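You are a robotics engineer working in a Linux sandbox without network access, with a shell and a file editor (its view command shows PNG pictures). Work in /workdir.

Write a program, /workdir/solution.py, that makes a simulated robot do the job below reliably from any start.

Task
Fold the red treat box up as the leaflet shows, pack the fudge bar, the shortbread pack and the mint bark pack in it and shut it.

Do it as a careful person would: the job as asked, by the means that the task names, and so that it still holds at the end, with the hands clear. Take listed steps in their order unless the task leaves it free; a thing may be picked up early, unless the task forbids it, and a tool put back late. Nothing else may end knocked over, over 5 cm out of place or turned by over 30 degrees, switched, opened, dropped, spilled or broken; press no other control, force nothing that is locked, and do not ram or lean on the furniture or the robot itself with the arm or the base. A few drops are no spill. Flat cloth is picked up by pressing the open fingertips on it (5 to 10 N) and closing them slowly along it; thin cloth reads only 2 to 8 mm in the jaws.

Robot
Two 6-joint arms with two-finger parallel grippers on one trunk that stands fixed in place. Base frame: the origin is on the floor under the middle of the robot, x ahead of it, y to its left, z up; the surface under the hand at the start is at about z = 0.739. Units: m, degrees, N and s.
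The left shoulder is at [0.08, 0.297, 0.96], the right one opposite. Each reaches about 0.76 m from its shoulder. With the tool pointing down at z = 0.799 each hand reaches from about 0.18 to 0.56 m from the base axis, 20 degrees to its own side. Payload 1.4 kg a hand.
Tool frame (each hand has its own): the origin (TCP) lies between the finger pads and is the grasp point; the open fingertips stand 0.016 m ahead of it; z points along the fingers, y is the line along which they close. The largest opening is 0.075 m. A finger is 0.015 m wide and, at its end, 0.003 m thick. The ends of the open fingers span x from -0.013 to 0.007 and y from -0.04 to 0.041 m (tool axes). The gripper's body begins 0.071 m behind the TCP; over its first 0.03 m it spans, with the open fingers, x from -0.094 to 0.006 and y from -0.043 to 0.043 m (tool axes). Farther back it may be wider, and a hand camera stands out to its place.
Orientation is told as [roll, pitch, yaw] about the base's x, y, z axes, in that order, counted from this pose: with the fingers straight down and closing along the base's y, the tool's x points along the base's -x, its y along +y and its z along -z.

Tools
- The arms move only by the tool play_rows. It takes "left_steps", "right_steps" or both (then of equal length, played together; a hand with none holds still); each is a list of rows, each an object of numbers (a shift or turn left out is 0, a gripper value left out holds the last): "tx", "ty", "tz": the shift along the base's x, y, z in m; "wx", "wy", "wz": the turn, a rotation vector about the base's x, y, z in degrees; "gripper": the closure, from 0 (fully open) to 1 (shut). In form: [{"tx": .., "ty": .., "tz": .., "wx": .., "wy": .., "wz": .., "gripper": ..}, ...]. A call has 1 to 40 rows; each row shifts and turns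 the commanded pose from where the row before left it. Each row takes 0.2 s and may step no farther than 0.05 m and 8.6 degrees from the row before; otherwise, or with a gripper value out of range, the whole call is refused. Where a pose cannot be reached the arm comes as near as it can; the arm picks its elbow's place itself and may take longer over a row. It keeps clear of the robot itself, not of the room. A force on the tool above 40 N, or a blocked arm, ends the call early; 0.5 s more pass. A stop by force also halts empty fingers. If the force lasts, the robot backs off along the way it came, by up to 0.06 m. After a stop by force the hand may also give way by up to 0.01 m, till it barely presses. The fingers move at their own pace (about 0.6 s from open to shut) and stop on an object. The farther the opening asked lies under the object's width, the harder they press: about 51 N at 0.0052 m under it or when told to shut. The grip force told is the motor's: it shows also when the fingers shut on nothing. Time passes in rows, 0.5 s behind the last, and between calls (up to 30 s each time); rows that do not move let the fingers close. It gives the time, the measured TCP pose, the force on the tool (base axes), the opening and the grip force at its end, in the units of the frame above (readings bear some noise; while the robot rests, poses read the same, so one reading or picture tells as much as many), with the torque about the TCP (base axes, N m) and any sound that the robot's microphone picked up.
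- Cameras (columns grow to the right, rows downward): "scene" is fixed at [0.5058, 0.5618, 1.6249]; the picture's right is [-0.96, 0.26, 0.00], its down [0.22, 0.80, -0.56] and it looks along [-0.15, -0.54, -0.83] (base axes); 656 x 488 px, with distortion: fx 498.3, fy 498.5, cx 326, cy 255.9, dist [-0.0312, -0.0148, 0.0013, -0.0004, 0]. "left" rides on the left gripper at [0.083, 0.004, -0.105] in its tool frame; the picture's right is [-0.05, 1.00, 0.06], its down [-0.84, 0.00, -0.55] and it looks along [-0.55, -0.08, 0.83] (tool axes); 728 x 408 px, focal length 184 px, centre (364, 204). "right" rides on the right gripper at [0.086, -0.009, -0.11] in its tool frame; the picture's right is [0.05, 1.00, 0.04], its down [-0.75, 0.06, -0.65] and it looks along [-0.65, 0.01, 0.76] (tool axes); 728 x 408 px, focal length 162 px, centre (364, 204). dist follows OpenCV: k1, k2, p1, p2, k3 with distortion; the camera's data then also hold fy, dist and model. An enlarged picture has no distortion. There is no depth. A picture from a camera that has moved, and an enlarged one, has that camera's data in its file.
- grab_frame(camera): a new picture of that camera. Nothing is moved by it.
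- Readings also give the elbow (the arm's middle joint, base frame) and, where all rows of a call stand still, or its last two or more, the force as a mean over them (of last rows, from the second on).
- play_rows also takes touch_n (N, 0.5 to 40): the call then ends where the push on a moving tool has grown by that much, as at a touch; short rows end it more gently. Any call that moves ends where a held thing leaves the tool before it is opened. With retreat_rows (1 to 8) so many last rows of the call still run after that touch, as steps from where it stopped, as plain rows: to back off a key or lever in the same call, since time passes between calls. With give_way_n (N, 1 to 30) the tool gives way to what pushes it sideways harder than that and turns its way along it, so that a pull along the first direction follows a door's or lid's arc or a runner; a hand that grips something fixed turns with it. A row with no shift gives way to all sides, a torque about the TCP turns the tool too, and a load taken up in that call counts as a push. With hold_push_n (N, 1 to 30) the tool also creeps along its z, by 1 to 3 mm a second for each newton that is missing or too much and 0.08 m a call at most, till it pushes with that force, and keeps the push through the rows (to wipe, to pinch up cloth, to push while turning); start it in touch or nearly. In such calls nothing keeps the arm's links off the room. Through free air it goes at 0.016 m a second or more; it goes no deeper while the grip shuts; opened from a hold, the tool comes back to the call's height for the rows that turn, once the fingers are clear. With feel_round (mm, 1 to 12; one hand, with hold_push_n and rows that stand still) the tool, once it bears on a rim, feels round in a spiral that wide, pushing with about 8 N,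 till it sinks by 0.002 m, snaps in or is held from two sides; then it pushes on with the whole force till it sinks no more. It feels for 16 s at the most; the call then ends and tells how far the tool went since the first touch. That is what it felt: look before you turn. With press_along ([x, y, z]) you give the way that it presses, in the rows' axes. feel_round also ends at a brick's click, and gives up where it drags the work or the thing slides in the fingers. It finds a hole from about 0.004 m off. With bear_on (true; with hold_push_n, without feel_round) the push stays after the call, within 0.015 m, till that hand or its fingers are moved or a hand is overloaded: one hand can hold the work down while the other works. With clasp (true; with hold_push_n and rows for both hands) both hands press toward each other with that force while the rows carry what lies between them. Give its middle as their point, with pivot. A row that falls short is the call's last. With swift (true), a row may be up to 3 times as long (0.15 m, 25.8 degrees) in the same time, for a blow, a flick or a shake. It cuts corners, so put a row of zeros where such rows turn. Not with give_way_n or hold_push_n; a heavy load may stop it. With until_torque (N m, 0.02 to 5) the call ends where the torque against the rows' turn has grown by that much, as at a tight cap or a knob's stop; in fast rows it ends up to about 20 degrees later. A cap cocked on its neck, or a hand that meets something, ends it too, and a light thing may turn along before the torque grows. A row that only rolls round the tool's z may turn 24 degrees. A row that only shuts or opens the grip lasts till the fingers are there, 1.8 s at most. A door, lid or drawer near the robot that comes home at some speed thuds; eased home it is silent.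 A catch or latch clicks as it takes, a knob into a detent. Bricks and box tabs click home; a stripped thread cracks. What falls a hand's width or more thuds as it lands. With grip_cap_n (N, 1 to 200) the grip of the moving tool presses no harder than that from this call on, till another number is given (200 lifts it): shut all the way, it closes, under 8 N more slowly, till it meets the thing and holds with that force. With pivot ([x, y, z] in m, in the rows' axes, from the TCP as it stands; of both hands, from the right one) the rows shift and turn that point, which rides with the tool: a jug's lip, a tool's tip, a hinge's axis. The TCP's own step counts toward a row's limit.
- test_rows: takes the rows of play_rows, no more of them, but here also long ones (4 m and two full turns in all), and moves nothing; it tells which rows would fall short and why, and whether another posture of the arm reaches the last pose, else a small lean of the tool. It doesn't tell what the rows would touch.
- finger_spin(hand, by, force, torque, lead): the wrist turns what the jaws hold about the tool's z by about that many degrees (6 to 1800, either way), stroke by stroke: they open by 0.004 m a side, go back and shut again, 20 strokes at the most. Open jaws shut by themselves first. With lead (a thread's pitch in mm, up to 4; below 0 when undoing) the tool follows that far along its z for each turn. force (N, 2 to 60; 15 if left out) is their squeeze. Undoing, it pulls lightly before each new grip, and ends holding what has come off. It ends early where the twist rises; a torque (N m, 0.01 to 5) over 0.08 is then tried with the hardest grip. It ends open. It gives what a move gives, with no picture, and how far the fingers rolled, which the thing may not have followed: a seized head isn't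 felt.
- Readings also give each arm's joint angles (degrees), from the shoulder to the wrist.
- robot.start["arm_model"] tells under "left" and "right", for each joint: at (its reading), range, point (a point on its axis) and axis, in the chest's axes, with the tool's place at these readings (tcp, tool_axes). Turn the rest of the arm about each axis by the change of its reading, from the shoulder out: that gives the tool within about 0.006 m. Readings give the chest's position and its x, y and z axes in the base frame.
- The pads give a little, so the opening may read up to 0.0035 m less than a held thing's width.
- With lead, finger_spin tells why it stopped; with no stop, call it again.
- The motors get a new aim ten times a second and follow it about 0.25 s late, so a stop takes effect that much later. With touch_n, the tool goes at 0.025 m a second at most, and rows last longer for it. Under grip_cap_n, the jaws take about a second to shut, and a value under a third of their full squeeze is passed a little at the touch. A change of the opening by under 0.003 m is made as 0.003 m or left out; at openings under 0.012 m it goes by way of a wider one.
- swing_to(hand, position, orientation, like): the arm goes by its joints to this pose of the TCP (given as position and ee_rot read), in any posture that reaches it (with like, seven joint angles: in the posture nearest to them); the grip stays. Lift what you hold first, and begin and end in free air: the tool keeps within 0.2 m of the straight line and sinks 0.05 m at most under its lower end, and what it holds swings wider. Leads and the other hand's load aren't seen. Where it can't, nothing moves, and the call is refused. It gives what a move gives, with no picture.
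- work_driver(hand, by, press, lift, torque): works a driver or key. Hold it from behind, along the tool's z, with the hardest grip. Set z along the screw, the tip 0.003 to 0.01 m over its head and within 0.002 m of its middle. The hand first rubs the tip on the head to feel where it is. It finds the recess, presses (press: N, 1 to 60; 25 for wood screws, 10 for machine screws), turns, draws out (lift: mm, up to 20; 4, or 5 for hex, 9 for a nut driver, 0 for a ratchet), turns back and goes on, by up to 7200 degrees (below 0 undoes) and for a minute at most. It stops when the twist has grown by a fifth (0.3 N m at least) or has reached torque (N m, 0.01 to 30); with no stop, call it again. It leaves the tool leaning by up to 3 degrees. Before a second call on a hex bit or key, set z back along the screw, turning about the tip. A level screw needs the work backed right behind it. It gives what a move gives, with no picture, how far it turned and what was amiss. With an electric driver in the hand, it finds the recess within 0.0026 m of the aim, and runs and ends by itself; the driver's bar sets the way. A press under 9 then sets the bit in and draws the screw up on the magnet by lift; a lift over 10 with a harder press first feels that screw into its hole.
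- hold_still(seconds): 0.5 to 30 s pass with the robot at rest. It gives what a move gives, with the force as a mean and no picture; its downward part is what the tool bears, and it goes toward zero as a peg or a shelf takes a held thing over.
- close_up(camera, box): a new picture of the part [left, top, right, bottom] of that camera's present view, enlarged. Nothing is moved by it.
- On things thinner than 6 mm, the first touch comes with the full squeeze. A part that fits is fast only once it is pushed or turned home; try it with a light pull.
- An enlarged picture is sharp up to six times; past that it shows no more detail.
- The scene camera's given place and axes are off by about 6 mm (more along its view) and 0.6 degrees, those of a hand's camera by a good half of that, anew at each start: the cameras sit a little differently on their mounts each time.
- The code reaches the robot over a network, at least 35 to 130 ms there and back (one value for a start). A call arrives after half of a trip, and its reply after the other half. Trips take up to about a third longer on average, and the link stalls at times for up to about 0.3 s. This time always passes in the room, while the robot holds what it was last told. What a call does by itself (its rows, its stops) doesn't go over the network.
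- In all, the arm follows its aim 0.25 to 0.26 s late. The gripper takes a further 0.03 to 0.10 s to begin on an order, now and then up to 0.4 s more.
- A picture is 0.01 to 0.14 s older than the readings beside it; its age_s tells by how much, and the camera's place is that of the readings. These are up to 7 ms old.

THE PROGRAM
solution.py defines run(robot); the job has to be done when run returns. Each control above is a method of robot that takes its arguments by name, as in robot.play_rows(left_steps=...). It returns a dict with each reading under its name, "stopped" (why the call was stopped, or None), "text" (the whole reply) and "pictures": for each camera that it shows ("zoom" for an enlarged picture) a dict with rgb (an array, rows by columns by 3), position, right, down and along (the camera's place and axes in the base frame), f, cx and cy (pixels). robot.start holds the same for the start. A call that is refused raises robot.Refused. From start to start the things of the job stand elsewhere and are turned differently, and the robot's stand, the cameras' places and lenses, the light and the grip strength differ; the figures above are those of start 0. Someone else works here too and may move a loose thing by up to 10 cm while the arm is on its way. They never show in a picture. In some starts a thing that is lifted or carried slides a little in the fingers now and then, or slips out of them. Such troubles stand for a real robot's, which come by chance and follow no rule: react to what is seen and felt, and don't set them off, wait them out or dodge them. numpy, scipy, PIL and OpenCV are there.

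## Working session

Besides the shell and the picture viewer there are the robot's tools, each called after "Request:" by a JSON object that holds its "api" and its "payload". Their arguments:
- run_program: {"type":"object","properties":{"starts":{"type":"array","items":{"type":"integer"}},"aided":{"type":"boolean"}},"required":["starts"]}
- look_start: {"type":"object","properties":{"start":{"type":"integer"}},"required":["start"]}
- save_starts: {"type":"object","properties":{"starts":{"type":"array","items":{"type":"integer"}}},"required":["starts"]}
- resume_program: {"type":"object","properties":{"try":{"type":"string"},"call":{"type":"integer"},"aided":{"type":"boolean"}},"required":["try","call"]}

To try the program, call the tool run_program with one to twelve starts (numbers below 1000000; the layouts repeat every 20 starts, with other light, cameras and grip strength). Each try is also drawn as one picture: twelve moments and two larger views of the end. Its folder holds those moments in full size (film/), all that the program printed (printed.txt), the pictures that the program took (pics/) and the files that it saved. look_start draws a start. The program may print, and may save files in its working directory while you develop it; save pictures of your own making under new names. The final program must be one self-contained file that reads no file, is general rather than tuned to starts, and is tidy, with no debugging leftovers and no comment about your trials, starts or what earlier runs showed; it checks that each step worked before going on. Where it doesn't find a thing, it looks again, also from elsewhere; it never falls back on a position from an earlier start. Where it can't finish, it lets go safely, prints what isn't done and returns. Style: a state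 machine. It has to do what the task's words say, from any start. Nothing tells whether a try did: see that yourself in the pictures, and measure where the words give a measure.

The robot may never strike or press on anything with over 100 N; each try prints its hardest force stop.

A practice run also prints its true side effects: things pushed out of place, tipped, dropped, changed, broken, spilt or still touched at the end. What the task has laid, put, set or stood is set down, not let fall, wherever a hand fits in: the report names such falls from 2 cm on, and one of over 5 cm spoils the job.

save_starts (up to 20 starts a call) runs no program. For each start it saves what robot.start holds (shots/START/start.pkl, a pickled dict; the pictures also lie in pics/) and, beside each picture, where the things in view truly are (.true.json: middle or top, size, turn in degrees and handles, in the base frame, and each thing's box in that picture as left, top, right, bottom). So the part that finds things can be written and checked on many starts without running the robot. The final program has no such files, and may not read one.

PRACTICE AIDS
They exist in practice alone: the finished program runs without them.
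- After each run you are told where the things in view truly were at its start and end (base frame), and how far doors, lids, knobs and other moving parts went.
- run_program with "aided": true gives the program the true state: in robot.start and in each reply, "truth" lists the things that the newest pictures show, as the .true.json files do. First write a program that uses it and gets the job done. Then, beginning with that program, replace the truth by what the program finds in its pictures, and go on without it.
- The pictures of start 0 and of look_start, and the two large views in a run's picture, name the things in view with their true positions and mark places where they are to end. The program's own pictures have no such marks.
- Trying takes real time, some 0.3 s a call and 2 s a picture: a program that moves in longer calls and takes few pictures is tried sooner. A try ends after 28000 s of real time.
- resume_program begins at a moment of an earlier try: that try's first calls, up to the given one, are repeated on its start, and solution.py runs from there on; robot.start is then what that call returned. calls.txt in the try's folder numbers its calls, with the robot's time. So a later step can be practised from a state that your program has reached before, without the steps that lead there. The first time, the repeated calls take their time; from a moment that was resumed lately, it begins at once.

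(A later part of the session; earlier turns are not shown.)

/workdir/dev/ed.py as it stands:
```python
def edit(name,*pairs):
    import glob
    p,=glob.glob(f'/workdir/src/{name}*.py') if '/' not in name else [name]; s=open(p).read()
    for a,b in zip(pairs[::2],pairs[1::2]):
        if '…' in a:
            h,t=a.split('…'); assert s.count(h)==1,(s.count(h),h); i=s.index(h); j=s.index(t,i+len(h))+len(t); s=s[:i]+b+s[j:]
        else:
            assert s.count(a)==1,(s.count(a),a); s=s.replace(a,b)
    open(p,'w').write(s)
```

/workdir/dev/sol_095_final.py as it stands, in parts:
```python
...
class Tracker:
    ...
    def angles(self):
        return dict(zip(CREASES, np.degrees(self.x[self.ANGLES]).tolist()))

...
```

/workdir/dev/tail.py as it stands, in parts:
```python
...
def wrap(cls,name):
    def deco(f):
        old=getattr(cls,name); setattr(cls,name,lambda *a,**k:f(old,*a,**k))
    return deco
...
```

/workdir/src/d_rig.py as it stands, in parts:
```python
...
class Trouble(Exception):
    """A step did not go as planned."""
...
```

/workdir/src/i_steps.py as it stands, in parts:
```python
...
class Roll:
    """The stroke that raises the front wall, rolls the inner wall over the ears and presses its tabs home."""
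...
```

Request:
{"api": "resume_program", "payload": {"try": "095_start56", "call": 377, "aided": true}}

```text
start 56: the program ran to its end; ended at 1272 s after 288 calls; force stops 3, the hardest at 46 N; side effects: none; picture: runs/098_start56/film.png
truly, at the start (base frame, m): red treat box middle [0.444, 0.017, 0.741], turned 178.0 degrees; fudge bar middle [0.472, -0.37, 0.748], turned -177.0 degrees; red treat box inside top [0.444, 0.015, 0.742], turned 178.0 degrees; shortbread pack middle [0.457, 0.306, 0.749], turned 84.0 degrees; mint bark pack middle [0.377, 0.349, 0.749], turned -115.0 degrees; red treat box right back ear middle [0.33, -0.096, 0.741], turned to 0.0 degrees (shut 90.0, open 0.0); red treat box right side middle [0.333, 0.02, 0.741], turned to 0.0 degrees (shut 90.0, open 0.0); red treat box back wall middle [0.441, -0.1, 0.741], turned to -0.0 degrees (shut 90.0, open 0.0); red treat box right front ear middle [0.336, 0.137, 0.741], turned to -0.0 degrees (shut 90.0, open 0.0); red treat box right lid wing middle [0.337, -0.211, 0.741], turned to 0.0 degrees (shut 90.0, open 0.0); red treat box lid middle [0.438, -0.211, 0.741], turned to 0.0 degrees (shut 90.0, open 0.0); red treat box front wall middle [0.447, 0.133, 0.741], turned to -0.0 degrees (shut 90.0, open 0.0); red treat box wall top middle [0.448, 0.161, 0.741], turned to -0.0 degrees (shut 90.0, open 0.0); red treat box inner wall middle [0.449, 0.188, 0.741], turned to 0.0 degrees (shut 90.0, open 0.0); red treat box left back ear middle [0.552, -0.102, 0.741], turned to 0.0 degrees (shut 90.0, open 0.0); red treat box left side middle [0.555, 0.014, 0.741], turned to 0.0 degrees (shut 90.0, open 0.0)
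truly, at the end (base frame, m): red treat box middle [0.386, -0.03, 0.741], turned -173.0 degrees; fudge bar middle [0.506, -0.465, 0.748], turned 160.0 degrees; red treat box inside top [0.387, -0.032, 0.742], turned -173.0 degrees; shortbread pack middle [0.457, 0.306, 0.749], turned 84.0 degrees; mint bark pack middle [0.377, 0.349, 0.749], turned -115.0 degrees; green cup middle [0.427, 0.508, 0.822], turned 109.0 degrees; red treat box lid flap middle [0.426, -0.361, 0.741], turned to 0.0 degrees (shut 90.0, open 0.0); red treat box right lid wing middle [0.314, -0.271, 0.741], turned to 0.0 degrees (shut 90.0, open 0.0); red treat box lid middle [0.414, -0.256, 0.741], turned to 0.0 degrees (shut 90.0, open 0.0)
truly, parts that move: red treat box right back ear turns from 90 (shut) to 0 (open) degrees: 0 at the start, -12.9 to 1 on the way, -5.9 at the end; red treat box right side turns from 90 (shut) to 0 (open) degrees: 0 at the start, 0 to 90.5 on the way, 86.7 at the end; red treat box back wall turns from 90 (shut) to 0 (open) degrees: -0 at the start, -0.1 to 0.2 on the way, -0 at the end; red treat box right front ear turns from 90 (shut) to 0 (open) degrees: -0 at the start, -0 to 112.9 on the way, 68.9 at the end; red treat box right lid wing turns from 90 (shut) to 0 (open) degrees: 0 at the start, 0 to 0 on the way, 0 at the end; red treat box lid turns from 90 (shut) to 0 (open) degrees: 0 at the start, 0 to 0.1 on the way, 0 at the end; red treat box front wall turns from 90 (shut) to 0 (open) degrees: -0 at the start, -0.6 to 90.5 on the way, 12.2 at the end; red treat box wall top turns from 90 (shut) to 0 (open) degrees: -0 at the start, -0 to 96.6 on the way, 51.3 at the end
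Setback in act: a hand fell short of its path.
Setback in act: test 2.
Setback in act: test 3.
Not done: raise the front wall and roll the inner wall over; fold a back ear in; fold a back ear in; fold a lid wing up; fold a lid wing up; fold the lid flap up; crease the back wall; raise the back wall; pack the mint bark pack; pack the shortbread pack; pack the fudge bar; shut the lid; push the box wholly onto the table.
```

```bash
cd /workdir && cat runs/098_start56/out.txt | cut -c1-220 | grep -v '^  *play' | head -150
```

```text
MARK 377 Front:_
ACT 377 t750 Front:_ L(-69 -88 115)z(0 0 -100)x(100 0 0)-4 R(88 75 24)z(0 -26 -97)x(0 -97 26)-0
look 383 sr 0.92 (381 -39 -174) 0s
do 386 R(89 75 23) e(1 0 -1) F(-2 -2 -1) o22/0 B(382 -42 -173) be+=-13 side+=87 fe+=88 side-=88 be-=-9 fe-=87
do 387 R(91 76 23) e(3 1 -1) F(-1 -2 0) o2/56 B(379 -41 -173) be+=-0
do 388 R(91 76 22) e(3 1 -2) F(1 -2 14) o2/56
look 392 sl 0.88 (378 -39 -173) inner~15/10 be+~-12/-0* 0s
do 395 L(52 -205 3) e(2 -1 3) F(3 -9 18) inner=10
NOTE ['stopped in row 4 (left hand): the force on the tool passed its limit at 40 N (the readings are from after the stop); the commanded pose is now the mea']
do 397 L(47 -193 6) e(0 0 0) F(2 1 2) B(379 -48 -173)
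PRINT Setback in act: a hand fell short of its path.
look 405 sl 0.90 (381 -49 -174) front~1/0 top~-0/1* inner~12/12* 2s
ACT 405 t790 Front:_ L(-69 -88 115)z(0 0 -100)x(100 0 0)-6 R(88 75 24)z(0 -26 -97)x(0 97 -26)-1
look 411 sr 0.89 (380 -49 -174) 0s
do 414 R(88 76 24) e(-1 1 0) F(0 -1 -4) o22/0 B(382 -52 -174) be+=-8
do 415 R(88 76 23) e(0 1 -1) F(0 0 0) o2/56
do 416 R(89 75 22) e(0 0 -2) F(0 -1 14) o2/56
look 420 sl 0.86 (381 -49 -174) inner~17/12 0s
do 423 L(52 -205 3) e(2 -1 3) F(3 -7 14)
do 424 L(51 -97 87) e(1 0 0) F(6 -7 1) front=75 top=8 inner=25
do 425 R(87 75 22) e(1 0 -2) F(4 0 13) o2/56 side+=89
PRINT Setback in act: test 2.
look 433 sl 0.93 (381 -49 -174) front~40/41 top~21/1* inner~-1/15* 2s
ACT 433 t844 Front:_ L(-69 -88 115)z(0 0 -100)x(100 0 0)-7 R(88 75 24)z(0 0 -100)x(0 -100 0)-2
look 439 sr 0.90 (380 -49 -174) top~19/1 0s
do 441 R(87 74 24) e(-1 -1 0) F(0 0 -2) o23/0 front=41 top=1 inner=15
do 442 R(87 74 24) e(-1 -1 0) F(2 1 1) o2/56 be+=-2 side+=86
do 443 R(87 74 23) e(-1 -1 -1) F(0 0 12) o2/56
look 447 sl 0.91 (381 -48 -173) top~19/1* inner~0/15* fe+~95/88 be+~-7/-2* 0s
do 450 L(50 -163 51) e(0 -2 -2) F(0 1 -5)
do 451 L(51 -97 83) e(1 1 1) F(5 -6 0) front=81
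do 452 R(86 75 23) e(0 0 -1) F(3 0 12) o2/56 side+=90
do 453 L(47 -80 80) e(-3 -3 -1) F(6 -7 1) front=90 fe-=90 top=7 inner=22
do 454 L(48 -90 73) e(-2 6 7) F(6 -4 3) o54/1 top=12 inner=32
do 455 L(49 -81 62) e(-1 8 6) F(6 -5 5) o57/0 top=24 inner=40
do 456 L(49 -76 47) e(-1 7 3) F(6 -4 6) o57/2 top=42 inner=46
do 457 L(49 -75 34) e(-1 4 -2) F(7 -4 5) o50/1 top=64
do 458 L(49 -75 30) e(-1 2 1) F(6 -6 5) o38/1 fe-=94 top=78 inner=49
do 459 L(49 -78 17) e(-1 0 -2) F(6 -4 5) o34/1 side-=90 fe-=90 top=97
PRINT Setback in act: test 3.
look 467 sl 0.85 (380 -49 -173) front~51/51 top~84/51* inner~36/25* fe+~99/88* 2s
ACT 467 t895 Front:_ L(-69 -88 115)z(0 0 -100)x(100 0 0)-9 R(-88 75 24)z(0 -50 -87)x(0 -87 50)-4
look 473 sr 0.86 (381 -49 -173) top~84/51* inner~36/25* 0s
do 476 R(-90 73 25) e(-2 -2 1) F(6 0 0) o26/0 be+=-8 side-=88 front=51 fe-=87 top=51 inner=25
do 477 R(-90 74 25) e(-2 -1 1) F(3 -1 0) o2/56 B(386 -51 -173) be-=-0
do 478 R(-90 73 24) e(-2 -2 0) F(-3 1 17) o2/56
look 482 sl 0.87 (385 -48 -174) top~83/51* inner~35/25* fe+~99/88* be-~-10/-0* 0s
do 485 L(50 -94 65) e(0 1 0) F(1 0 0) top=66 inner=30
do 486 L(50 -63 54) e(0 6 6) F(5 -5 2) front=73 top=75 inner=32
do 487 R(-85 73 25) e(1 -2 1) F(-6 1 10) o2/56 side-=90
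do 488 L(46 -52 48) e(-4 7 6) F(6 -3 4) front=80 fe-=89
do 489 L(41 -42 55) e(-9 37 20) F(7 4 9) o50/0 B(387 -49 -174) top=68 inner=55
do 490 L(41 -45 49) e(-9 32 20) F(4 -1 9) o37/0
do 491 L(41 -50 30) e(-9 27 10) F(6 -1 6) o34/0 front=87 top=73 inner=74
do 492 L(43 -56 22) e(-7 26 12) F(7 0 10) o24/0 top=82 inner=70
do 493 L(42 -66 17) e(-8 23 7) F(-5 10 4) top=86 inner=65
do 494 L(40 -61 18) e(-9 27 8) F(-6 12 4) o11/0 B(387 -47 -174)
do 495 L(41 -61 18) e(-9 27 8) F(1 5 8) o12/0
do 496 L(42 -66 15) e(-8 22 5) F(-2 7 10)
do 497 L(42 -65 15) e(-7 23 5) F(5 1 2)
do 498 L(42 -61 16) e(-8 27 5) F(0 6 2) o12/0 B(387 -44 -174) inner=63
do 499 L(40 -60 7) e(-9 28 -3) F(1 5 14) o11/0 top=95 inner=65
do 500 L(41 -60 7) e(-8 28 -3) F(-1 9 15) inner=48
do 501 L(41 -59 8) e(-8 30 -3) F(-2 8 -1) top=88 inner=52
do 502 L(39 -58 8) e(-10 30 -2) F(-5 12 -1) o11/0 B(388 -41 -175) top=84 inner=62
do 503 L(42 -63 5) e(-8 26 -5) F(-1 3 26) o11/0 top=89 inner=74
do 504 L(42 -59 5) e(-8 29 -5) F(-3 6 26) inner=66
do 505 L(40 -56 8) e(-9 32 -2) F(-2 7 0) top=81 inner=54
do 506 L(38 -55 7) e(-11 33 -3) F(0 6 -1) o11/0 B(389 -39 -175) top=77 inner=63
do 507 L(40 -59 7) e(-10 30 -3) F(-3 6 26) o12/0 top=80 inner=77
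do 508 L(40 -57 7) e(-9 31 -4) F(-4 7 25) top=84 inner=73
do 509 L(39 -57 8) e(-10 31 -2) F(3 4 0) top=76 inner=57
do 510 L(38 -56 8) e(-11 32 -2) F(2 6 -1) o11/0 B(389 -37 -175) be-=-3 top=72 inner=67
do 511 L(40 -60 6) e(-10 28 -4) F(-2 5 25) o11/0 top=75 inner=81
do 512 L(40 -59 6) e(-9 29 -4) F(-4 6 27) top=78 inner=73
do 513 L(40 -59 7) e(-10 30 -3) F(2 5 -1) top=75 inner=59
do 514 L(38 -58 8) e(-11 31 -3) F(-4 9 -2) o11/0 top=70 inner=70
do 515 L(40 -62 5) e(-9 27 -5) F(-8 9 27) o11/0 inner=84
do 516 L(42 -61 3) e(-7 27 -7) F(-4 5 28) top=76 inner=76
do 517 L(39 -59 7) e(-10 29 -3) F(-2 7 0) top=73 inner=60
do 518 L(39 -59 8) e(-11 30 -2) F(-5 11 -2) o12/0 top=67 inner=73
do 519 L(41 -63 5) e(-8 25 -6) F(-7 7 27) o12/0 inner=86
do 520 L(42 -62 4) e(-7 26 -7) F(-5 6 27) top=73 inner=78
do 521 L(39 -60 8) e(-10 28 -3) F(-4 10 0) front=84 inner=63
do 522 L(39 -59 8) e(-10 29 -3) F(0 8 -1) o11/0 B(389 -35 -175) top=66 inner=75
do 523 L(42 -64 5) e(-8 24 -6) F(-4 4 26) o12/0 front=88 top=68 inner=88
do 524 L(43 -63 4) e(-7 25 -7) F(-3 6 28) top=72 inner=79
do 525 L(40 -62 9) e(-10 26 -2) F(-4 8 1) front=84 top=68 inner=66
do 526 L(49 -88 68) e(0 0 -5) F(0 0 -3) o24/0 B(384 -36 -174) front=42 fe-=87 top=47 inner=45
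look 532 sl 0.93 (382 -35 -174) front~40/42 top~54/47* inner~39/44* 2s
ACT 532 t1015 Front:_ L(-69 -88 115)z(0 0 -100)x(100 0 0)-12 R(88 75 24)z(0 -50 -87)x(0 87 -50)-4
look 538 sr 0.87 (384 -31 -175) inner~36/43* 0s
do 541 R(88 75 23) e(0 0 -1) F(0 0 -4) o24/0 B(385 -34 -174) side-=88 be-=-7
do 542 R(89 75 23) e(1 0 -1) F(0 0 0) o2/56 side+=86
do 543 R(90 75 22) e(1 0 -2) F(-2 1 14) o2/56
look 547 sl 0.90 (385 -31 -175) top~51/46* inner~36/43* 0s
do 549 L(50 -122 69) e(0 0 -1) F(-5 0 -1)
do 550 L(49 -64 66) e(-1 7 4) F(6 -4 1) be+=-6 front=52 top=53 inner=49
do 551 R(88 76 22) e(1 1 -2) F(4 1 13) o2/56 side+=90
do 552 L(48 -54 58) e(-2 4 2) F(6 -4 2)
do 553 L(46 -60 54) e(-4 23 9) F(8 3 7) o55/0 fe+=81 front=16 top=63 inner=60
do 554 L(46 -61 51) e(-4 18 15) F(6 0 9) o51/0
do 555 L(44 -67 35) e(-6 11 6) F(6 -4 6) o38/0 fe+=78 front=11
do 556 L(44 -76 17) e(-6 2 -3) F(7 -6 5) o33/0 fe+=69 front=-0 top=66 inner=68
do 557 L(45 -80 13) e(-5 2 3) F(7 -5 7) o25/0
do 558 L(44 -87 9) e(-5 1 -1) F(-7 7 0) fe+=78 fe-=91 top=72 inner=70
do 559 L(43 -82 9) e(-6 7 -1) F(-5 6 2) o12/0 top=68
do 560 L(43 -82 10) e(-6 6 -1) F(-7 7 6) o12/0
do 561 L(44 -86 8) e(-5 2 -2) F(0 1 6) top=72
do 562 L(45 -85 8) e(-5 3 -3) F(1 0 0)
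do 563 L(44 -80 9) e(-6 8 -1) F(0 3 -1) o12/0 top=68 inner=74
do 564 L(44 -79 9) e(-5 9 -1) F(1 2 14) o12/0 inner=76
do 565 L(47 -84 9) e(-2 4 -2) F(2 0 15) side-=92
do 566 L(46 -83 8) e(-3 5 -3) F(0 2 -2)
do 567 L(45 -79 10) e(-4 9 0) F(-2 4 -2) o12/0 side-=88
do 568 L(49 -81 7) e(0 7 -4) F(2 3 27) o12/0
NOTE ['stopped in row 1 (left hand): the force on the tool passed its limit at 40 N (the readings are from after the stop); the commanded pose is now the mea']
do 570 L(50 -80 8) e(0 0 0) F(-5 5 3) o2/0 side-=92 fe-=98
do 571 L(49 -84 8) e(0 5 -2) F(5 -3 3) fe-=93
do 572 L(49 -78 9) e(-1 10 -1) F(3 1 4) o12/0
do 573 L(52 -81 7) e(3 7 -3) F(1 4 28) o12/0
do 574 L(55 -85 8) e(6 3 -2) F(4 0 29) fe+=80 fe-=98
do 575 L(51 -83 10) e(2 5 0) F(-4 5 -1)
do 576 L(50 -78 11) e(1 10 1) F(-3 5 0) o12/0 fe+=77 side-=90 fe-=95
do 577 L(54 -81 8) e(5 7 -2) F(4 2 30) o12/0
NOTE ['stopped in row 1 (left hand): the force on the tool passed its limit at 46 N (the readings are from after the stop); the commanded pose is now the mea']
do 579 L(56 -80 11) e(0 0 0) F(-4 3 4) B(387 -33 -175) fe+=80 side-=92 fe-=100
do 580 L(54 -83 11) e(4 5 1) F(-1 3 2)
do 581 L(53 -78 11) e(4 10 1) F(2 1 2) o12/0 fe-=95
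do 582 L(59 -81 9) e(9 7 -1) F(2 3 31) o12/0 inner=79
do 583 L(60 -84 10) e(11 4 0) F(6 0 33) fe-=101
do 584 L(55 -84 11) e(6 5 1) F(-1 4 0) fe-=98 inner=75
do 585 L(54 -80 12) e(5 8 1) F(-2 5 2) o12/0 fe+=77 side-=89 fe-=93
do 586 L(61 -82 10) e(12 6 0) F(2 4 32) o12/0 side-=92 inner=78
do 587 L(62 -86 10) e(13 3 0) F(4 2 33) fe+=80 fe-=101
do 588 L(58 -84 11) e(9 4 1) F(-2 6 1) inner=76
do 589 L(56 -80 12) e(7 8 2) F(-1 6 1) o12/0 B(387 -31 -175) side-=89 fe-=95
do 590 L(62 -82 10) e(13 6 0) F(4 1 32) o12/0 side-=92 inner=79
do 591 L(64 -85 11) e(15 3 1) F(6 0 34) front=4 fe-=103 top=65 inner=67
do 592 L(56 -89 11) e(7 -1 1) F(-2 5 0) fe+=75 front=1 fe-=93 inner=62
do 593 L(53 -93 64) e(4 -5 -10) F(1 1 -4) o24/0 fe+=57 side-=88 front=4 fe-=87 top=52 inner=49
look 599 sl 0.91 (386 -28 -174) front~12/12 top~48/52* inner~75/49* fe+~91/69* 2s
why [('left', 1, 31), ('right', '(50 -146 91)', '(0 1 1 1 1)', '(-97 24 104 133 77)'), ('right', '(-50 -146 91)', '(0 1 1 1 1)', '(-104 95 104 130 80)'), ('right', 0, 0)]
RE 10s
ACT 599 t1137 Front:_ L(-69 -88 115)z(0 0 -100)x(100 0 0)-14 R(88 75 24)z(0 -26 -97)x(0 -97 26)-5
look 605 sr 0.89 (386 -28 -174) inner~75/49* fe+~91/69* 0s
do 608 R(87 76 24) e(-1 1 0) F(-3 -1 -2) o23/0 side+=86 fe+=69 front=12
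do 609 R(88 76 24) e(0 1 0) F(-3 -1 0) o2/56 B(387 -29 -174) be+=-1
do 610 R(88 75 23) e(0 0 -1) F(-1 -1 15) o2/56
look 614 sl 0.90 (386 -27 -174) inner~75/49* fe+~91/69* be+~-7/-1* 0s
```

```bash
cd /workdir && sed -n 1,440p src/i_steps.py
```

```text
# ---- The steps ----

def side_of(name):
    return 1 if name.endswith('+') else -1


class Step:
    """One step of the job: plan() only reckons and act() moves the robot. doubts() names the creases to
    measure afterwards, with their ranges, and done() tells from what was seen whether the step has worked."""
    tries = 3
    optional = False

    def __init__(self, bench, title, outcome=()):
        self.bench, self.title, self.outcome = bench, title, dict(outcome)
        self.tried = self.troubles = self.remedies = 0

    def angle(self, crease):
        return self.bench.tracker.angles[crease]

    def prepare(self):
        """Finds out what plan() needs to know."""

    def advanced(self):
        return self.done()

    def finish(self):
        """Notes what holds from now on."""

    def remedy(self, agenda):
        """Steps that make this one possible."""
        return rearrangement(self.bench, [step for step in agenda if step.outcome])


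class Pinch:
    """One round of a fold. One fingertip pins the card down inside the crease; the other one, beyond
    the flap's edge, is tilted up and closed so that it takes the edge along."""
    PRESS = 22

    def __init__(self, fold, shift, start, tilt):
        self.fold, self.start, self.tilt, self.flat = fold, start, tilt, start < 7
        self.frame = fold.crease @ pose(None, [0, shift, 0])
        self.out = self.frame[:3, 0]
        self.level, self.pull = (-3, 5) if self.flat else (-1, 3)
        self.inset = min(69 - fold.length * cos(start) - HALF_CARD * sin(start), fold.length + 1)
        self.pin = apply(self.frame, [-self.inset, 0, 0])
        self.slip = np.zeros(3)

    def key(self, height=HALF_CARD, pull=0, press=0, tilt=None, angle=None, opening=75, speed=0.04, squeeze=0):
        return Key(self.pin + self.slip + UP * height, opening, -pull * self.out - press * UP,
                   turn(-self.frame[:3, 1], self.level if tilt is None else tilt), self.out,
                   {self.fold.name: self.start if angle is None else angle}, speed, squeeze)

    def strut(self, tilt, squeeze=0):
        """The key at a tilt, with the jaws as wide as the flap that is caught between them allows."""
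        length = self.fold.length
        rise = sin(self.start - self.level) + self.inset * (sin(tilt) - sin(self.level)) / length
        against_jaws = min(asin(rise), max(70, self.start))
        opening = min(75, self.inset * cos(tilt) + length * cos(against_jaws) + HALF_CARD * sin(against_jaws))
        return self.key(HALF_CARD, self.pull, self.PRESS, tilt, tilt + against_jaws, opening, 0.02, squeeze)

    def closed(self):
        """The key at which the fully tilted jaws have bent the flap as far as they should."""
        tilt, length, inset = self.tilt, self.fold.length, self.inset - self.slip @ self.out
        most = 86 + tilt if inset * sin(tilt) < 17 else 90 + tilt + asin((inset * cos(tilt) - 2) / length)
        angle = min(self.fold.overbend, most)
        opening = (inset * sin(angle) + 3) / sin(angle - tilt) if angle > 90 + tilt else \
            inset * cos(tilt) + length * cos(angle - tilt) + HALF_CARD
        return self.key(HALF_CARD, 4, self.PRESS, tilt, angle, opening, squeeze=1)


class Fold(Step):
    """Folds a flap up from the table with one hand. Card springs back, so it takes some rounds."""
    tries = 18

    def __init__(self, bench, title, name, crease, length, shifts, goal, enough, tilt=36):
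        super().__init__(bench, title, {name: enough + 2})
        self.name, self.length, self.shifts, self.enough, self.tilt = name, length, shifts, enough, tilt
        self.crease = pose(turn(UP, crease[2]), [*crease[:2], 0])
        self.overbend = min(goal / 0.64 + 24, 172)
        self.starts = []

    def done(self):
        near_misses = sum(start > 0.75 * self.enough for start in self.starts)
        return self.angle(self.name) > self.enough * (1 - 0.025 * near_misses)

    def advanced(self):
        return self.angle(self.name) > 2 + sum(self.starts[-1:])

    def plan(self, scene):
        attitudes, cost, roles = across(self.crease[:3, 0], (0, -10, -20, -30)), np.tile([0.0, 1, 2, 4], 2), []
        for less, shift in itertools.product((0, 4, 8, 12), self.shifts):
            pinch = Pinch(self, shift, max(scene.angles[self.name], 0), self.tilt - less)
            if scene.supports([pinch.pin]):
                keys = [pinch.key(62, tilt=5), pinch.key(press=pinch.PRESS),
                        pinch.key(pull=pinch.pull, press=pinch.PRESS),
                        pinch.strut(pinch.tilt), pinch.closed()]
                touches = self.name, 'top', 'front ear+', 'front ear-'
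                roles.append(Role(keys, attitudes, cost + abs(shift) / 50 + 1.5 * less, touches, 70, pinch))
        return self.bench.planner.solo(scene, roles)

    def act(self, work):
        bench, pinch = self.bench, work.role.stroke
        target = work.role.keys[0].stop(bench.tracker.box, work.attitude).pose
        way = gap(bench.arms[work.hand].tip_pose(), target)
        if np.linalg.norm(way[:3]) < 0.04 and np.linalg.norm(way[3:]) < 0.3:
            bench.reach(work)
        else:
            bench.approach(work)
        self.tried += 1
        self.starts.append(pinch.start)
        bench.do(work, pinch.key(8, speed=0.08), settle=2)
        landed = self.pin_place(work)
        with suppress(Trouble):
            bench.do(work, pinch.key(-1, speed=0.02), pinch.key(press=pinch.PRESS))
            if self.tried == 1:
                bench.tracker.touch(work.hand)
            landed = self.pin_place(work)
            bench.do(work, pinch.strut(pinch.level, 12)._replace(force=-pinch.PRESS * UP),
                     grip_cap_n=12 if pinch.flat else 4, rest=4 if pinch.flat else 7)
            if pinch.flat:
                self.break_crease(work, pinch)
            else:
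                self.bend_on(work, pinch)
        pinch.slip = self.pin_place(work) - landed
        jaws = (inverse(bench.tracker.box) @ bench.arms[work.hand].tip_pose())[:3, 1]
        tilt = min(pinch.tilt, asin(jaws[2] * np.sign(jaws @ pinch.out)))
        bench.do(work, pinch.key(press=14, tilt=tilt, opening=bench.arms[work.hand].opening / MM),
                 pinch.key(press=14, tilt=8), pinch.key(tilt=8), pinch.key(62, tilt=8, speed=0.08), grip_cap_n=200)
        bench.tracker.expect({self.name: min(1.5 * pinch.start + 15, self.enough + 4)})

    def doubts(self):
        ears = [name for name in CREASES if PANELS[name][0] == self.name and self.angle(self.name) > 60]
        return [{self.name: (0, self.enough + 35)}] + [{ear: (-60, 16)} for ear in ears]

    def pin_place(self, work):
        arm = self.bench.arms[work.hand]
        T = inverse(self.bench.tracker.box) @ arm.tip_pose()
        return (T[:3, 3] - T[:3, 1] * np.sign(T[:3, 1] @ work.role.stroke.out) * arm.opening / 2) / MM * [1, 1, 0]

    def break_crease(self, work, pinch):
        """Tilts so slowly that the jaws, under their capped force, never lose the edge."""
        keys = [pinch.strut(tilt, 12) for tilt in np.linspace(pinch.level, pinch.tilt, 10)]
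        stride = (pinch.tilt - pinch.level) / 9
        shares = stride / 12 - np.diff([key.opening for key in keys])
        seconds = np.maximum(1, np.floor(shares / shares.sum() * 43)) * Rig.ROW_S
        self.bench.do(work, keys[0])
        self.bench.do(work, *[key._replace(speed=math.radians(stride) * 0.12 / s) for key, s in zip(keys[1:], seconds)])

    def bend_on(self, work, pinch):
        """Tilts with the jaws just on the edge, then closes them bit by bit while the flap gives way."""
        arm, caught = self.bench.arms[work.hand], self.pin_place(work)
        if pinch.start > 35:
            pinch.inset = (pinch.frame[:3, 3] - caught) @ pinch.out
        else:
            pinch.inset += arm.opening / MM + 1.5 - pinch.strut(pinch.level).opening
        arm.jaws = arm.opening
        self.bench.do(work, *[pinch.strut(tilt, 2.5) for tilt in np.linspace(pinch.level, pinch.tilt, 7)[1:]],
                      grip_cap_n=200)
        before, tilted = np.inf, self.pin_place(work)
        while pinch.closed().opening + 2 < arm.opening / MM < before - 2:
            before = arm.opening / MM
            inset = pinch.inset - (self.pin_place(work) - caught) @ pinch.out
            if before > inset * cos(pinch.tilt) + self.length * cos(50):
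                break
            pinch.slip = self.pin_place(work) - tilted
            key = pinch.closed()
            self.bench.do(work, key._replace(opening=max(before - 12, key.opening)), rest=3, grip_cap_n=18)


def side_holds(scene, name, places, lean, cost=0.0):
    """Roles that clamp a side wall, leaning out a little, and press it on the table."""
    sign, wide = side_of(name), min(75, 22 + 98 * abs(cos(scene.angles[name] + lean)))

    def key(v, height, opening, press=0, out=lean):
        turned = turn([0, sign, 0], out)
        return Key([sign * 86.5, v, 0] + turned[:, 2] * height, opening, -press * UP, turned,
                   angles={} if opening else {name: 90 - out})
    return [Role([key(v, 75, wide), key(v, 24, wide), key(v, 24, 0), key(v, 24, 0, 12, 0), key(v, 24, 0, 12)],
                 across([1, 0, 0], (0, 15, -15, 30, -30, -45)),
                 np.tile([0, 0.5, 0.5, 2, 2, 4], 2) + cost + 2 * (abs(v) < 30),
                 (name, 'front ear' + name[-1], 'back ear' + name[-1]), 90)
            for v in places if scene.supports([(sign * 75, v, 0)])]


def hold_side(bench, part):
    keys = part.role.keys
    bench.approach(part)
    bench.do(part, keys[1], settle=2)
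    bench.do(part, keys[2], grip_cap_n=200, rest=3)
    bench.do(part, keys[-1])


FLOOR_HOLDS = [Role([Key((u, -52, 75)), Key((u, -52, 10)), Key((u, -52, 2), force=(0, 0, -18), speed=0.02)],
                    ANY_WAY[::2], abs(u) / 40 + 3 * (1 + ANY_WAY[::2, 2, 2])) for u in (-40, 0, 40)]


def hold_floor(bench, part):
    _, near, pressed = part.role.keys
    bench.approach(part)
    bench.do(part, near, pressed._replace(force=(0, 0, -3)), pressed)


def leave_floor(bench, part):
    above, near, pressed = part.role.keys
    bench.do(part, pressed._replace(force=(0, 0, 0)), near, above)


class Ear(Step):
    """One hand holds a side wall; a fingertip of the other sweeps its ear far in, so that it rests square.
    A back ear that sticks out would jam the back wall."""
    tries = 5

    def __init__(self, bench, title, name):
        super().__init__(bench, title, {name: 85})
        self.name = name
        self.overbend, self.enough = (156, 79) if 'front' in name else (165, 84)

    def done(self):
        return self.angle(self.name) > self.enough - self.tried

    def key(self, angle, scene, up=0, now=None, push=0.0):
        T = panel_poses({**scene.angles, self.name: angle})[self.name]
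        at = np.array([side_of(self.name) * 113, -128 if 'front' in self.name else 128, -6]) * MM
        return Key(apply(T, at) / MM + UP * up, force=T[:3, 2] * push,
                   angles={self.name: angle if now is None else now}, speed=0.05)

    def plan(self, scene):
        start = scene.angles[self.name]
        arc = [self.key(angle, scene, push=angle / 103) for angle in np.linspace(start, 155, 7)]
        keys = [self.key(start - 35, scene, 45, start), self.key(start - 35, scene, 0, start), *arc,
                self.key(115, scene), self.key(85, scene), self.key(68, scene, 0, 90), self.key(68, scene, 45, 90)]
        upright = ANY_WAY[overhang(ANY_WAY, unit(arc[-1].force * [1, 1, 0])) < 12]
        sweep = Role(keys[:2] + arc[3::3] + keys[-1:], upright, 4 * (1 + upright[:, 2, 2]), (self.name,), stroke=keys)
        places = (70, 40, 10) if 'front' in self.name else (-70, -40, -10, 10)
        return self.bench.planner.duet(scene, [sweep], side_holds(scene, PANELS[self.name][0], places, 3))

    def act(self, work, holder):
        bench, keys = self.bench, work.role.stroke
        hold_side(bench, holder)
        bench.approach(work)
        farthest = self.key(self.overbend + 4 * min(self.tried, 2), bench.scene, push=1.5)
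        self.tried += 1
        bench.do(work, *keys[1:8], farthest, rest=2)
        bench.do(work, *keys[9:])
        bench.tracker.expect(self.outcome)
        bench.let_go(holder.hand)

    def doubts(self):
        return [{self.name: (-50, 130)}]


class Roll:
    """The stroke that raises the front wall, rolls the inner wall over the ears and presses its tabs home."""
    LEAN = 22

    def __init__(self, sign, raised, bent):
        self.sign = sign
        if raised + bent < 45:
            edge = self.wall_point(raised, bent, 47, -HALF_CARD)
            self.down = [self.key(edge + [0, -25, 25], raised, bent, -36),
                         self.key([0, edge[1] - 10, 0], raised, bent, -36)]
            self.rise = [self.key([0, edge[1] + 8, 0], raised, bent, -36, (2, 0))]
        else:
            self.down = [self.key(self.wall_point(raised, bent, 28, -35) + UP * 30, raised, bent, -30),
                         self.key(self.wall_point(raised, bent, 28, -16), raised, bent, -30)]
            self.rise = []
        self.rise += [self.face(wall, max(bent, fold), reach, tilt, force) for wall, fold, reach, tilt, force in (
            (8, 22, 32, -36, (2, 1)), (20, 34, 30, -36, (2, 1.5)), (40, 30, 28, -34, (1.5, 0.7)),
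            (60, 28, 28, -30, (1.5, 0.3)), (78, 28, 28, -28, (1.5, 0))) if wall > min(raised, 70)]
        self.over = [self.face(90, max(bent, 35), 28, -28, (1, 0), 6)]
        self.over += [self.span(*values) for values in (
            (42, 28, -120, -28, (1, -1), 12), (65, 28, -114, -28, (1, -3), 18), (90, 29, -108, -26, (0.5, -4)),
            (110, 31, -102, -22, (0, -4)), (130, 32, -96, -14, (0, -3)), (145, 38, -94, -6, (-1, -4)))
            if values[0] > bent - 10]
        self.over += [self.key([0, -69, 10], 90, 160, 0, (-1, -4), self.LEAN, 25)]
        self.role = Role([*self.down, self.rise[-1], self.span(90, 29, -108, -26, (0.5, -4)), self.over[-1],
                          self.palm(25, squeeze=10), self.palm(0, 24, height=115)],
                         across([0, -sign, 0], [0])[:1], 0.0,
                         ('front', 'top', 'inner', 'front ear+', 'front ear-', 'side+', 'side-'), 110, self)

    @staticmethod
    def wall_point(raised, bent, reach, off):
        T = panel_poses({'front': raised, 'top': bent / 2, 'inner': bent / 2})['inner']
        return apply(T, np.array([0, -147.5 - reach, off]) * MM) / MM

    def key(self, at, raised, bent, tilt, force=(0, 0), lean=0, opening=0):
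        return Key(np.add(at, [self.sign * 50, 0, 0]), opening, (0, *force),
                   turn([-1, 0, 0], tilt) @ turn([0, -self.sign, 0], lean),
                   (0, -1, 0), {'front': raised, 'top': bent / 2, 'inner': bent / 2}, 0.03)

    def face(self, raised, bent, reach, tilt, force, lean=0):
        """The shut fingers on the inner wall's outer face."""
        return self.key(self.wall_point(raised, bent, reach, -4), raised, bent, tilt, force, lean)

    def span(self, bent, reach, outside, tilt, force, lean=LEAN):
        """One finger on the inner wall, the other one outside the front wall."""
        at = self.wall_point(90, bent, reach, -3)
        return self.key(at, 90, bent, tilt, force, lean, min(75, (at[1] - outside) / cos(tilt)))

    def palm(self, press, opening=10, squeeze=0, height=52):
        """The jaws round the double wall, and the corner of the gripper's body on its top."""
        return Key((-69 * self.sign, -88.2, height), opening, -press * UP, turn([0, -self.sign, 0], self.LEAN),
                   angles={'front': 90, 'top': 90, 'inner': 90}, speed=0.03, squeeze=squeeze, contact=(-94, 0, -83))


class Front(Step):
    """One hand holds a side wall; the other one does the Roll and presses the wall top flat, till both tabs click."""
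    tries = 4

    def __init__(self, bench):
        locked = 'front', 'top', 'inner', 'front ear+', 'front ear-', 'side+', 'side-'
        super().__init__(bench, 'raise the front wall and roll the inner wall over', dict.fromkeys(locked, 90))
        self.clicked = False

    def done(self):
        return self.angle('front') > 82 and self.angle('top') + self.angle('inner') > 165

    def finish(self):
        self.bench.tracker.firm = self.outcome

    def plan(self, scene):
        angles = scene.angles
        rolls = [Roll(sign, max(angles['front'], 0), angles['top'] + angles['inner']).role
                 for sign in (1, -1) if scene.supports([(-69 * sign, -88, 0)])]
        holds = [role for held, free in (('side+', 'side-'), ('side-', 'side+'))
                 if angles[free] > min(84, angles[held] - 1)
                 for role in side_holds(scene, held, (75, 45), 4, 0.5 * (angles[held] > angles[free]))]
        return self.bench.planner.duet(scene, rolls, holds)

    def act(self, work, holder):
        bench, roll = self.bench, work.role.stroke
        hold_side(bench, holder)
        bench.approach(work)
        self.tried += 1
        bench.do(work, roll.down[1], settle=2)
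        table_higher = 1.5 * max(bench.arms[work.hand].miss()[2] / MM - 1, 0) * UP
        bench.do(work, *[key._replace(at=key.at + table_higher) for key in (roll.down[1], *roll.rise)])
        bench.do(holder, holder.role.keys[3])
        clicks = bench.rig.clicks
        for key in roll.over:
            bench.do(work, key)
        for press in (6, 13, 25, 25, 25, 28, 28, 28):
            with suppress(Trouble):
                bench.do(work, roll.palm(2, squeeze=10), rest=3)
                bench.do(work, roll.palm(2, 12), rest=3)
                bench.do(work, *[roll.palm(force, 12) for force in range(3, press + 1, 2)], rest=1)
                bench.do(work, roll.palm(press, squeeze=10), rest=3)
            if press >= 25 and bench.rig.clicks >= clicks + 2:
                break
        self.clicked = bench.rig.clicks > clicks
        bench.do(work, roll.palm(0, squeeze=10), rest=2)
        bench.do(work, roll.palm(0, 24), roll.palm(0, 24, height=115)._replace(speed=0.06))
        bench.tracker.expect(self.outcome)
        bench.let_go(holder.hand)

    def doubts(self):
        if self.clicked:
            return [{'front': (40, 96)}]
        return [{'front': (0, 96)}, {'front': (0, 96), 'top': (0, 96), 'inner': (0, 96)}, {'inner': (0, 110)}]


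class Lift(Step):
    """Breaks the back wall's crease: one hand holds the floor down, the other lifts the lid by a wing."""

    def __init__(self, bench):
        super().__init__(bench, 'crease the back wall', {'back': 16})

    def done(self):
        return self.angle('back') + self.angle('lid') > 9

    def plan(self, scene):
        def key(name, back, opening=0, up=0, push=0.0):
            angles = {'back': back, 'lid': 0, name: 90}
            poses = panel_poses(angles)
            at = apply(poses[name], np.array([side_of(name) * 111.2, 270, 0]) * MM) / MM
            return Key(at + UP * up, opening, poses['lid'][:3, 2] * push, angles=angles, contact=(0, 0, -7))
        roles, start = [], max(scene.angles['back'] + scene.angles['lid'], 0)
        for name in ('wing+', 'wing-'):
            wide = min(75, 22 + 82 * abs(cos(scene.angles[name])))
            keys = [key(name, start, wide, 50), key(name, start, wide), key(name, start),
                    *(key(name, back, push=1.5) for back in np.linspace(13, 62, 5)),
                    key(name, 40), key(name, 18), key(name, 18, wide), key(name, 18, wide, 50)]
            roles.append(Role(keys, across([1, 0, 0], [0])[:1], 0.0, (name, 'flap', 'lid'), 80))
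        return self.bench.planner.duet(scene, roles, FLOOR_HOLDS)

    def act(self, work, holder):
        bench, keys = self.bench, work.role.keys
        hold_floor(bench, holder)
        bench.approach(work)
        self.tried += 1
        bench.do(work, keys[1], settle=2)
        bench.do(work, keys[2], grip_cap_n=14, rest=4)
        bench.do(work, *keys[3:8])
        bench.do(work, *keys[8:10])
        bench.do(work, *keys[10:], grip_cap_n=200)
        bench.tracker.expect(self.outcome)
        leave_floor(bench, holder)

    def doubts(self):
        return [{'back': (0, 60)}]


def lid_key(back, lid, from_edge=20, push=0.0, off=0, up=0, speed=0.05):
    """The shut fingers behind the lid: under its edge while it lies back, on its outer face once it stands."""
    T = panel_poses({'back': back, 'lid': lid})['lid']
    low = from_edge > 100
    turned = turn([1, 0, 0], np.interp(back + lid, [20, 70, 110, 160], [-42, -34 - 22 * low, -20, -15]))
    if back + lid < 80 and not low:
        at = apply(T, np.array([0, 315, -2]) * MM) / MM + turned @ [0, 4 + off, -from_edge]
    else:
        at = apply(T, np.array([0, 314 - from_edge, -4 - off]) * MM) / MM
    return Key(at + UP * up, 0, T[:3, 2] * push, turned, angles={'back': back, 'lid': lid}, speed=speed)


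def lid_role(keys, stroke):
    return Role(keys, across([0, 1, 0], (0, 15, -15)), np.tile([0, 1, 1], 2),
                ('lid', 'flap', 'wing+', 'wing-'), 60, stroke)


class Stand(Step):
    """Pushes the back wall upright, and the lid a little beyond, while the other hand holds the floor down."""

    def __init__(self, bench):
        super().__init__(bench, 'raise the back wall', {'back': 38, 'lid': 8})

    def done(self):
        return self.tried > 0 and self.angle('back') + self.angle('lid') > 30

    def plan(self, scene):
        back, lid = scene.angles['back'], scene.angles['lid']
        up = [lid_key(back, lid, off=35, up=10), lid_key(back, lid, off=14)]
        for total, push in zip(np.linspace(back + lid + 5, 118, 8), [0.7] * 7 + [1.4]):
            up.append(lid_key(min(total - lid, 90), max(lid, total - 90), push=push))
        down = [lid_key(80, 15), lid_key(55, 12), lid_key(35, 10), lid_key(22, 5, off=10),
                lid_key(22, 5, off=35, up=10)]
        return self.bench.planner.duet(scene, [lid_role(up + down, (up, down))], FLOOR_HOLDS)

    def act(self, work, holder):
```

```bash
cd /workdir && cat > dev/t.py <<'EOF'
from ed import edit
edit('i', """        rolls = [Roll(sign, max(angles['front'], 0), angles['top'] + angles['inner']).role
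""", """        rolls = [Roll(sign, max(angles['front'], 0), min(angles['top'] + angles['inner'], 72)).role
""")
EOF
dev/py dev/t.py; grep -n "min(angles\['top'\]" src/i_steps.py; python3 dev/mk.py 098_start56:467 until=be+
```

```text
325:        rolls = [Roll(sign, max(angles['front'], 0), min(angles['top'] + angles['inner'], 72)).roleTraceback (most recent call last):
  File "/workdir/dev/mk.py", line 8, in <module>
    r,c=a.split(':'); f,=glob.glob(f'/workdir/runs/{r}*/mark{int(c):03d}.pkl'); s+='RES=%r\n'%base64.b85encode(zlib.compress(open(f,'rb').read()))
                      ^^
ValueError: not enough values to unpack (expected 1, got 0)
```

```bash
cd /workdir; ls runs/098_start56 | head -40; cat dev/mk.py; tail -30 runs/098_start56/out.txt | cut -c1-200; grep -n "min(angles\['top'\]" src/i_steps.py
```

```text
calls.txt
film
film.png
look383.pkl
look392.pkl
look405.pkl
look411.pkl
look420.pkl
look433.pkl
look439.pkl
look447.pkl
look467.pkl
look473.pkl
look482.pkl
look532.pkl
look538.pkl
look547.pkl
look599.pkl
look605.pkl
look614.pkl
look662.pkl
mark377.pkl
out.txt
pics
printed.txt
solution.py
"""mk.py [run:call] [until=Tag] [extra.py] : build solution.py with the dev tail"""
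import sys,glob,zlib,base64
s=''.join(open(f).read() for f in sorted(glob.glob('/workdir/src/*.py')))+open('/workdir/dev/tail.py').read()
for a in sys.argv[1:]:
    if a.startswith('until='): s+=f'UNTIL={a[6:]!r}\n'
    elif a.endswith('.py'): s+=open('/workdir/dev/'+a).read()
    else:
        r,c=a.split(':'); f,=glob.glob(f'/workdir/runs/{r}*/mark{int(c):03d}.pkl'); s+='RES=%r\n'%base64.b85encode(zlib.compress(open(f,'rb').read()))
compile(s,'solution.py','exec'); open('/workdir/solution.py','w').write(s); print(len(s))
do 630 L(49 -88 10) e(0 1 -1) F(4 -1 16)
do 631 L(48 -87 8) e(-2 1 -2) F(-4 4 -1)
do 632 L(48 -88 8) e(-2 0 -2) F(1 2 -1) o12/0
do 633 L(52 -91 7) e(3 -3 -4) F(2 -1 27) o12/0
do 634 L(52 -88 7) e(3 0 -3) F(3 1 28) fe-=95
do 635 L(48 -86 9) e(-1 2 -2) F(1 1 0)
do 636 L(48 -86 9) e(-1 2 -1) F(-1 1 -1) o12/0
do 637 L(52 -90 6) e(3 -2 -4) F(4 -1 28) o12/0
do 638 L(52 -88 7) e(3 0 -3) F(4 0 28)
do 639 L(48 -85 8) e(-1 3 -2) F(3 -1 -1)
do 640 L(48 -86 8) e(-1 2 -2) F(2 0 -1) o12/0
do 641 L(52 -90 6) e(3 -2 -4) F(5 -2 28) o12/0
do 642 L(53 -87 7) e(4 1 -3) F(2 0 28) B(386 -31 -174)
do 643 L(49 -85 9) e(0 3 -1) F(0 3 -1)
do 644 L(49 -86 9) e(0 2 -1) F(3 -1 0) o12/0
do 645 L(53 -90 7) e(4 -2 -3) F(5 -2 31) o12/0
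do 646 L(54 -86 8) e(4 2 -2) F(4 -1 30)
do 647 L(49 -85 9) e(0 3 -1) F(0 1 0)
do 648 L(49 -86 9) e(-1 2 -1) F(-4 4 -1) o12/0
do 649 L(53 -90 7) e(4 -1 -3) F(4 -1 30) o12/0
do 650 L(54 -85 8) e(5 3 -2) F(1 1 31)
do 651 L(49 -85 9) e(0 3 -1) F(-4 5 -1)
do 652 L(48 -86 9) e(-1 3 -1) F(-1 2 -1) o12/0
do 653 L(53 -89 7) e(4 -1 -3) F(3 0 31) o12/0
do 654 L(54 -85 8) e(5 3 -2) F(2 -1 32)
do 655 L(48 -86 9) e(-1 3 -2) F(3 0 -2) fe-=91
do 656 L(50 -90 69) e(1 -2 -4) F(1 0 -4) o24/0 fe+=60 side-=88 fe-=87
look 662 sl 0.90 (386 -27 -174) front~12/12 top~48/51* inner~75/48* fe+~90/69* 2s
PRINT Not done: raise the front wall and roll the inner wall over; fold a back ear in; fold a back ear in; fold a lid wing up; fold a lid wing up; fold the lid flap up; crease the back wall; raise the
END 665 t1272 be+=-6 side+=87 back=-0 fe+=69 wing+=0 side-=88 be-=-7 lid=0 front=12 fe-=87 top=51 flap=0 inner=48 wing-=1
325:        rolls = [Roll(sign, max(angles['front'], 0), min(angles['top'] + angles['inner'], 72)).role
```

```bash
cd /workdir && cat > dev/x1.py <<'EOF'
@wrap(Bench,'do')
def _(old,b,part,*keys,**k):
    roll=part.role.stroke
    if isinstance(roll,Roll):
        if keys[0] is roll.over[-1] and not b.__dict__.get('n'):
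            b.n=1; raise Trouble('test 3')
    old(b,part,*keys,**k)
EOF
python3 dev/mk.py 095_start56:377 until=be+ x1.py
```

```text
202385
```

Request:
{"api": "resume_program", "payload": {"try": "095_start56", "call": 377, "aided": true}}

```text
start 56: the program ran to its end; ended at 1225 s after 259 calls; force stops 2, the hardest at 44 N; side effects: none; picture: runs/099_start56/film.png
truly, at the start (base frame, m): red treat box middle [0.444, 0.017, 0.741], turned 178.0 degrees; fudge bar middle [0.472, -0.37, 0.748], turned -177.0 degrees; red treat box inside top [0.444, 0.015, 0.742], turned 178.0 degrees; shortbread pack middle [0.457, 0.306, 0.749], turned 84.0 degrees; mint bark pack middle [0.377, 0.349, 0.749], turned -115.0 degrees; red treat box right back ear middle [0.33, -0.096, 0.741], turned to 0.0 degrees (shut 90.0, open 0.0); red treat box right side middle [0.333, 0.02, 0.741], turned to 0.0 degrees (shut 90.0, open 0.0); red treat box back wall middle [0.441, -0.1, 0.741], turned to -0.0 degrees (shut 90.0, open 0.0); red treat box right front ear middle [0.336, 0.137, 0.741], turned to -0.0 degrees (shut 90.0, open 0.0); red treat box right lid wing middle [0.337, -0.211, 0.741], turned to 0.0 degrees (shut 90.0, open 0.0); red treat box lid middle [0.438, -0.211, 0.741], turned to 0.0 degrees (shut 90.0, open 0.0); red treat box front wall middle [0.447, 0.133, 0.741], turned to -0.0 degrees (shut 90.0, open 0.0); red treat box wall top middle [0.448, 0.161, 0.741], turned to -0.0 degrees (shut 90.0, open 0.0); red treat box inner wall middle [0.449, 0.188, 0.741], turned to 0.0 degrees (shut 90.0, open 0.0); red treat box left back ear middle [0.552, -0.102, 0.741], turned to 0.0 degrees (shut 90.0, open 0.0); red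 treat box left side middle [0.555, 0.014, 0.741], turned to 0.0 degrees (shut 90.0, open 0.0)
truly, at the end (base frame, m): red treat box middle [0.397, 0.019, 0.741], turned 179.0 degrees; fudge bar middle [0.506, -0.465, 0.748], turned 160.0 degrees; red treat box inside top [0.397, 0.018, 0.742], turned 179.0 degrees; shortbread pack middle [0.457, 0.306, 0.749], turned 84.0 degrees; mint bark pack middle [0.377, 0.349, 0.749], turned -115.0 degrees; green cup middle [0.427, 0.508, 0.822], turned 109.0 degrees; red treat box lid flap middle [0.393, -0.314, 0.741], turned to 0.2 degrees (shut 90.0, open 0.0); red treat box right lid wing middle [0.293, -0.21, 0.741], turned to 1.3 degrees (shut 90.0, open 0.0)
truly, parts that move: red treat box right back ear turns from 90 (shut) to 0 (open) degrees: 0 at the start, -12.9 to 0.8 on the way, -7.3 at the end; red treat box right side turns from 90 (shut) to 0 (open) degrees: 0 at the start, 0 to 90.9 on the way, 84.2 at the end; red treat box back wall turns from 90 (shut) to 0 (open) degrees: -0 at the start, -0.1 to 2.4 on the way, 0.1 at the end; red treat box right front ear turns from 90 (shut) to 0 (open) degrees: -0 at the start, -0 to 95.8 on the way, 68.9 at the end; red treat box right lid wing turns from 90 (shut) to 0 (open) degrees: 0 at the start, 0 to 2.1 on the way, 1.3 at the end; red treat box lid turns from 90 (shut) to 0 (open) degrees: 0 at the start, -0.1 to 4.8 on the way, -0.1 at the end; red treat box front wall turns from 90 (shut) to 0 (open) degrees: -0 at the start, -0 to 90.5 on the way, 15.7 at the end; red treat box wall top turns from 90 (shut) to 0 (open) degrees: -0 at the start, -0 to 23.8 on the way, 7.9 at the end
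Setback in act: test 3.
Not done: raise the front wall and roll the inner wall over; fold a back ear in; fold a back ear in; fold a lid wing up; fold a lid wing up; fold the lid flap up; crease the back wall; raise the back wall; pack the mint bark pack; pack the shortbread pack; pack the fudge bar; shut the lid; push the box wholly onto the table.
```

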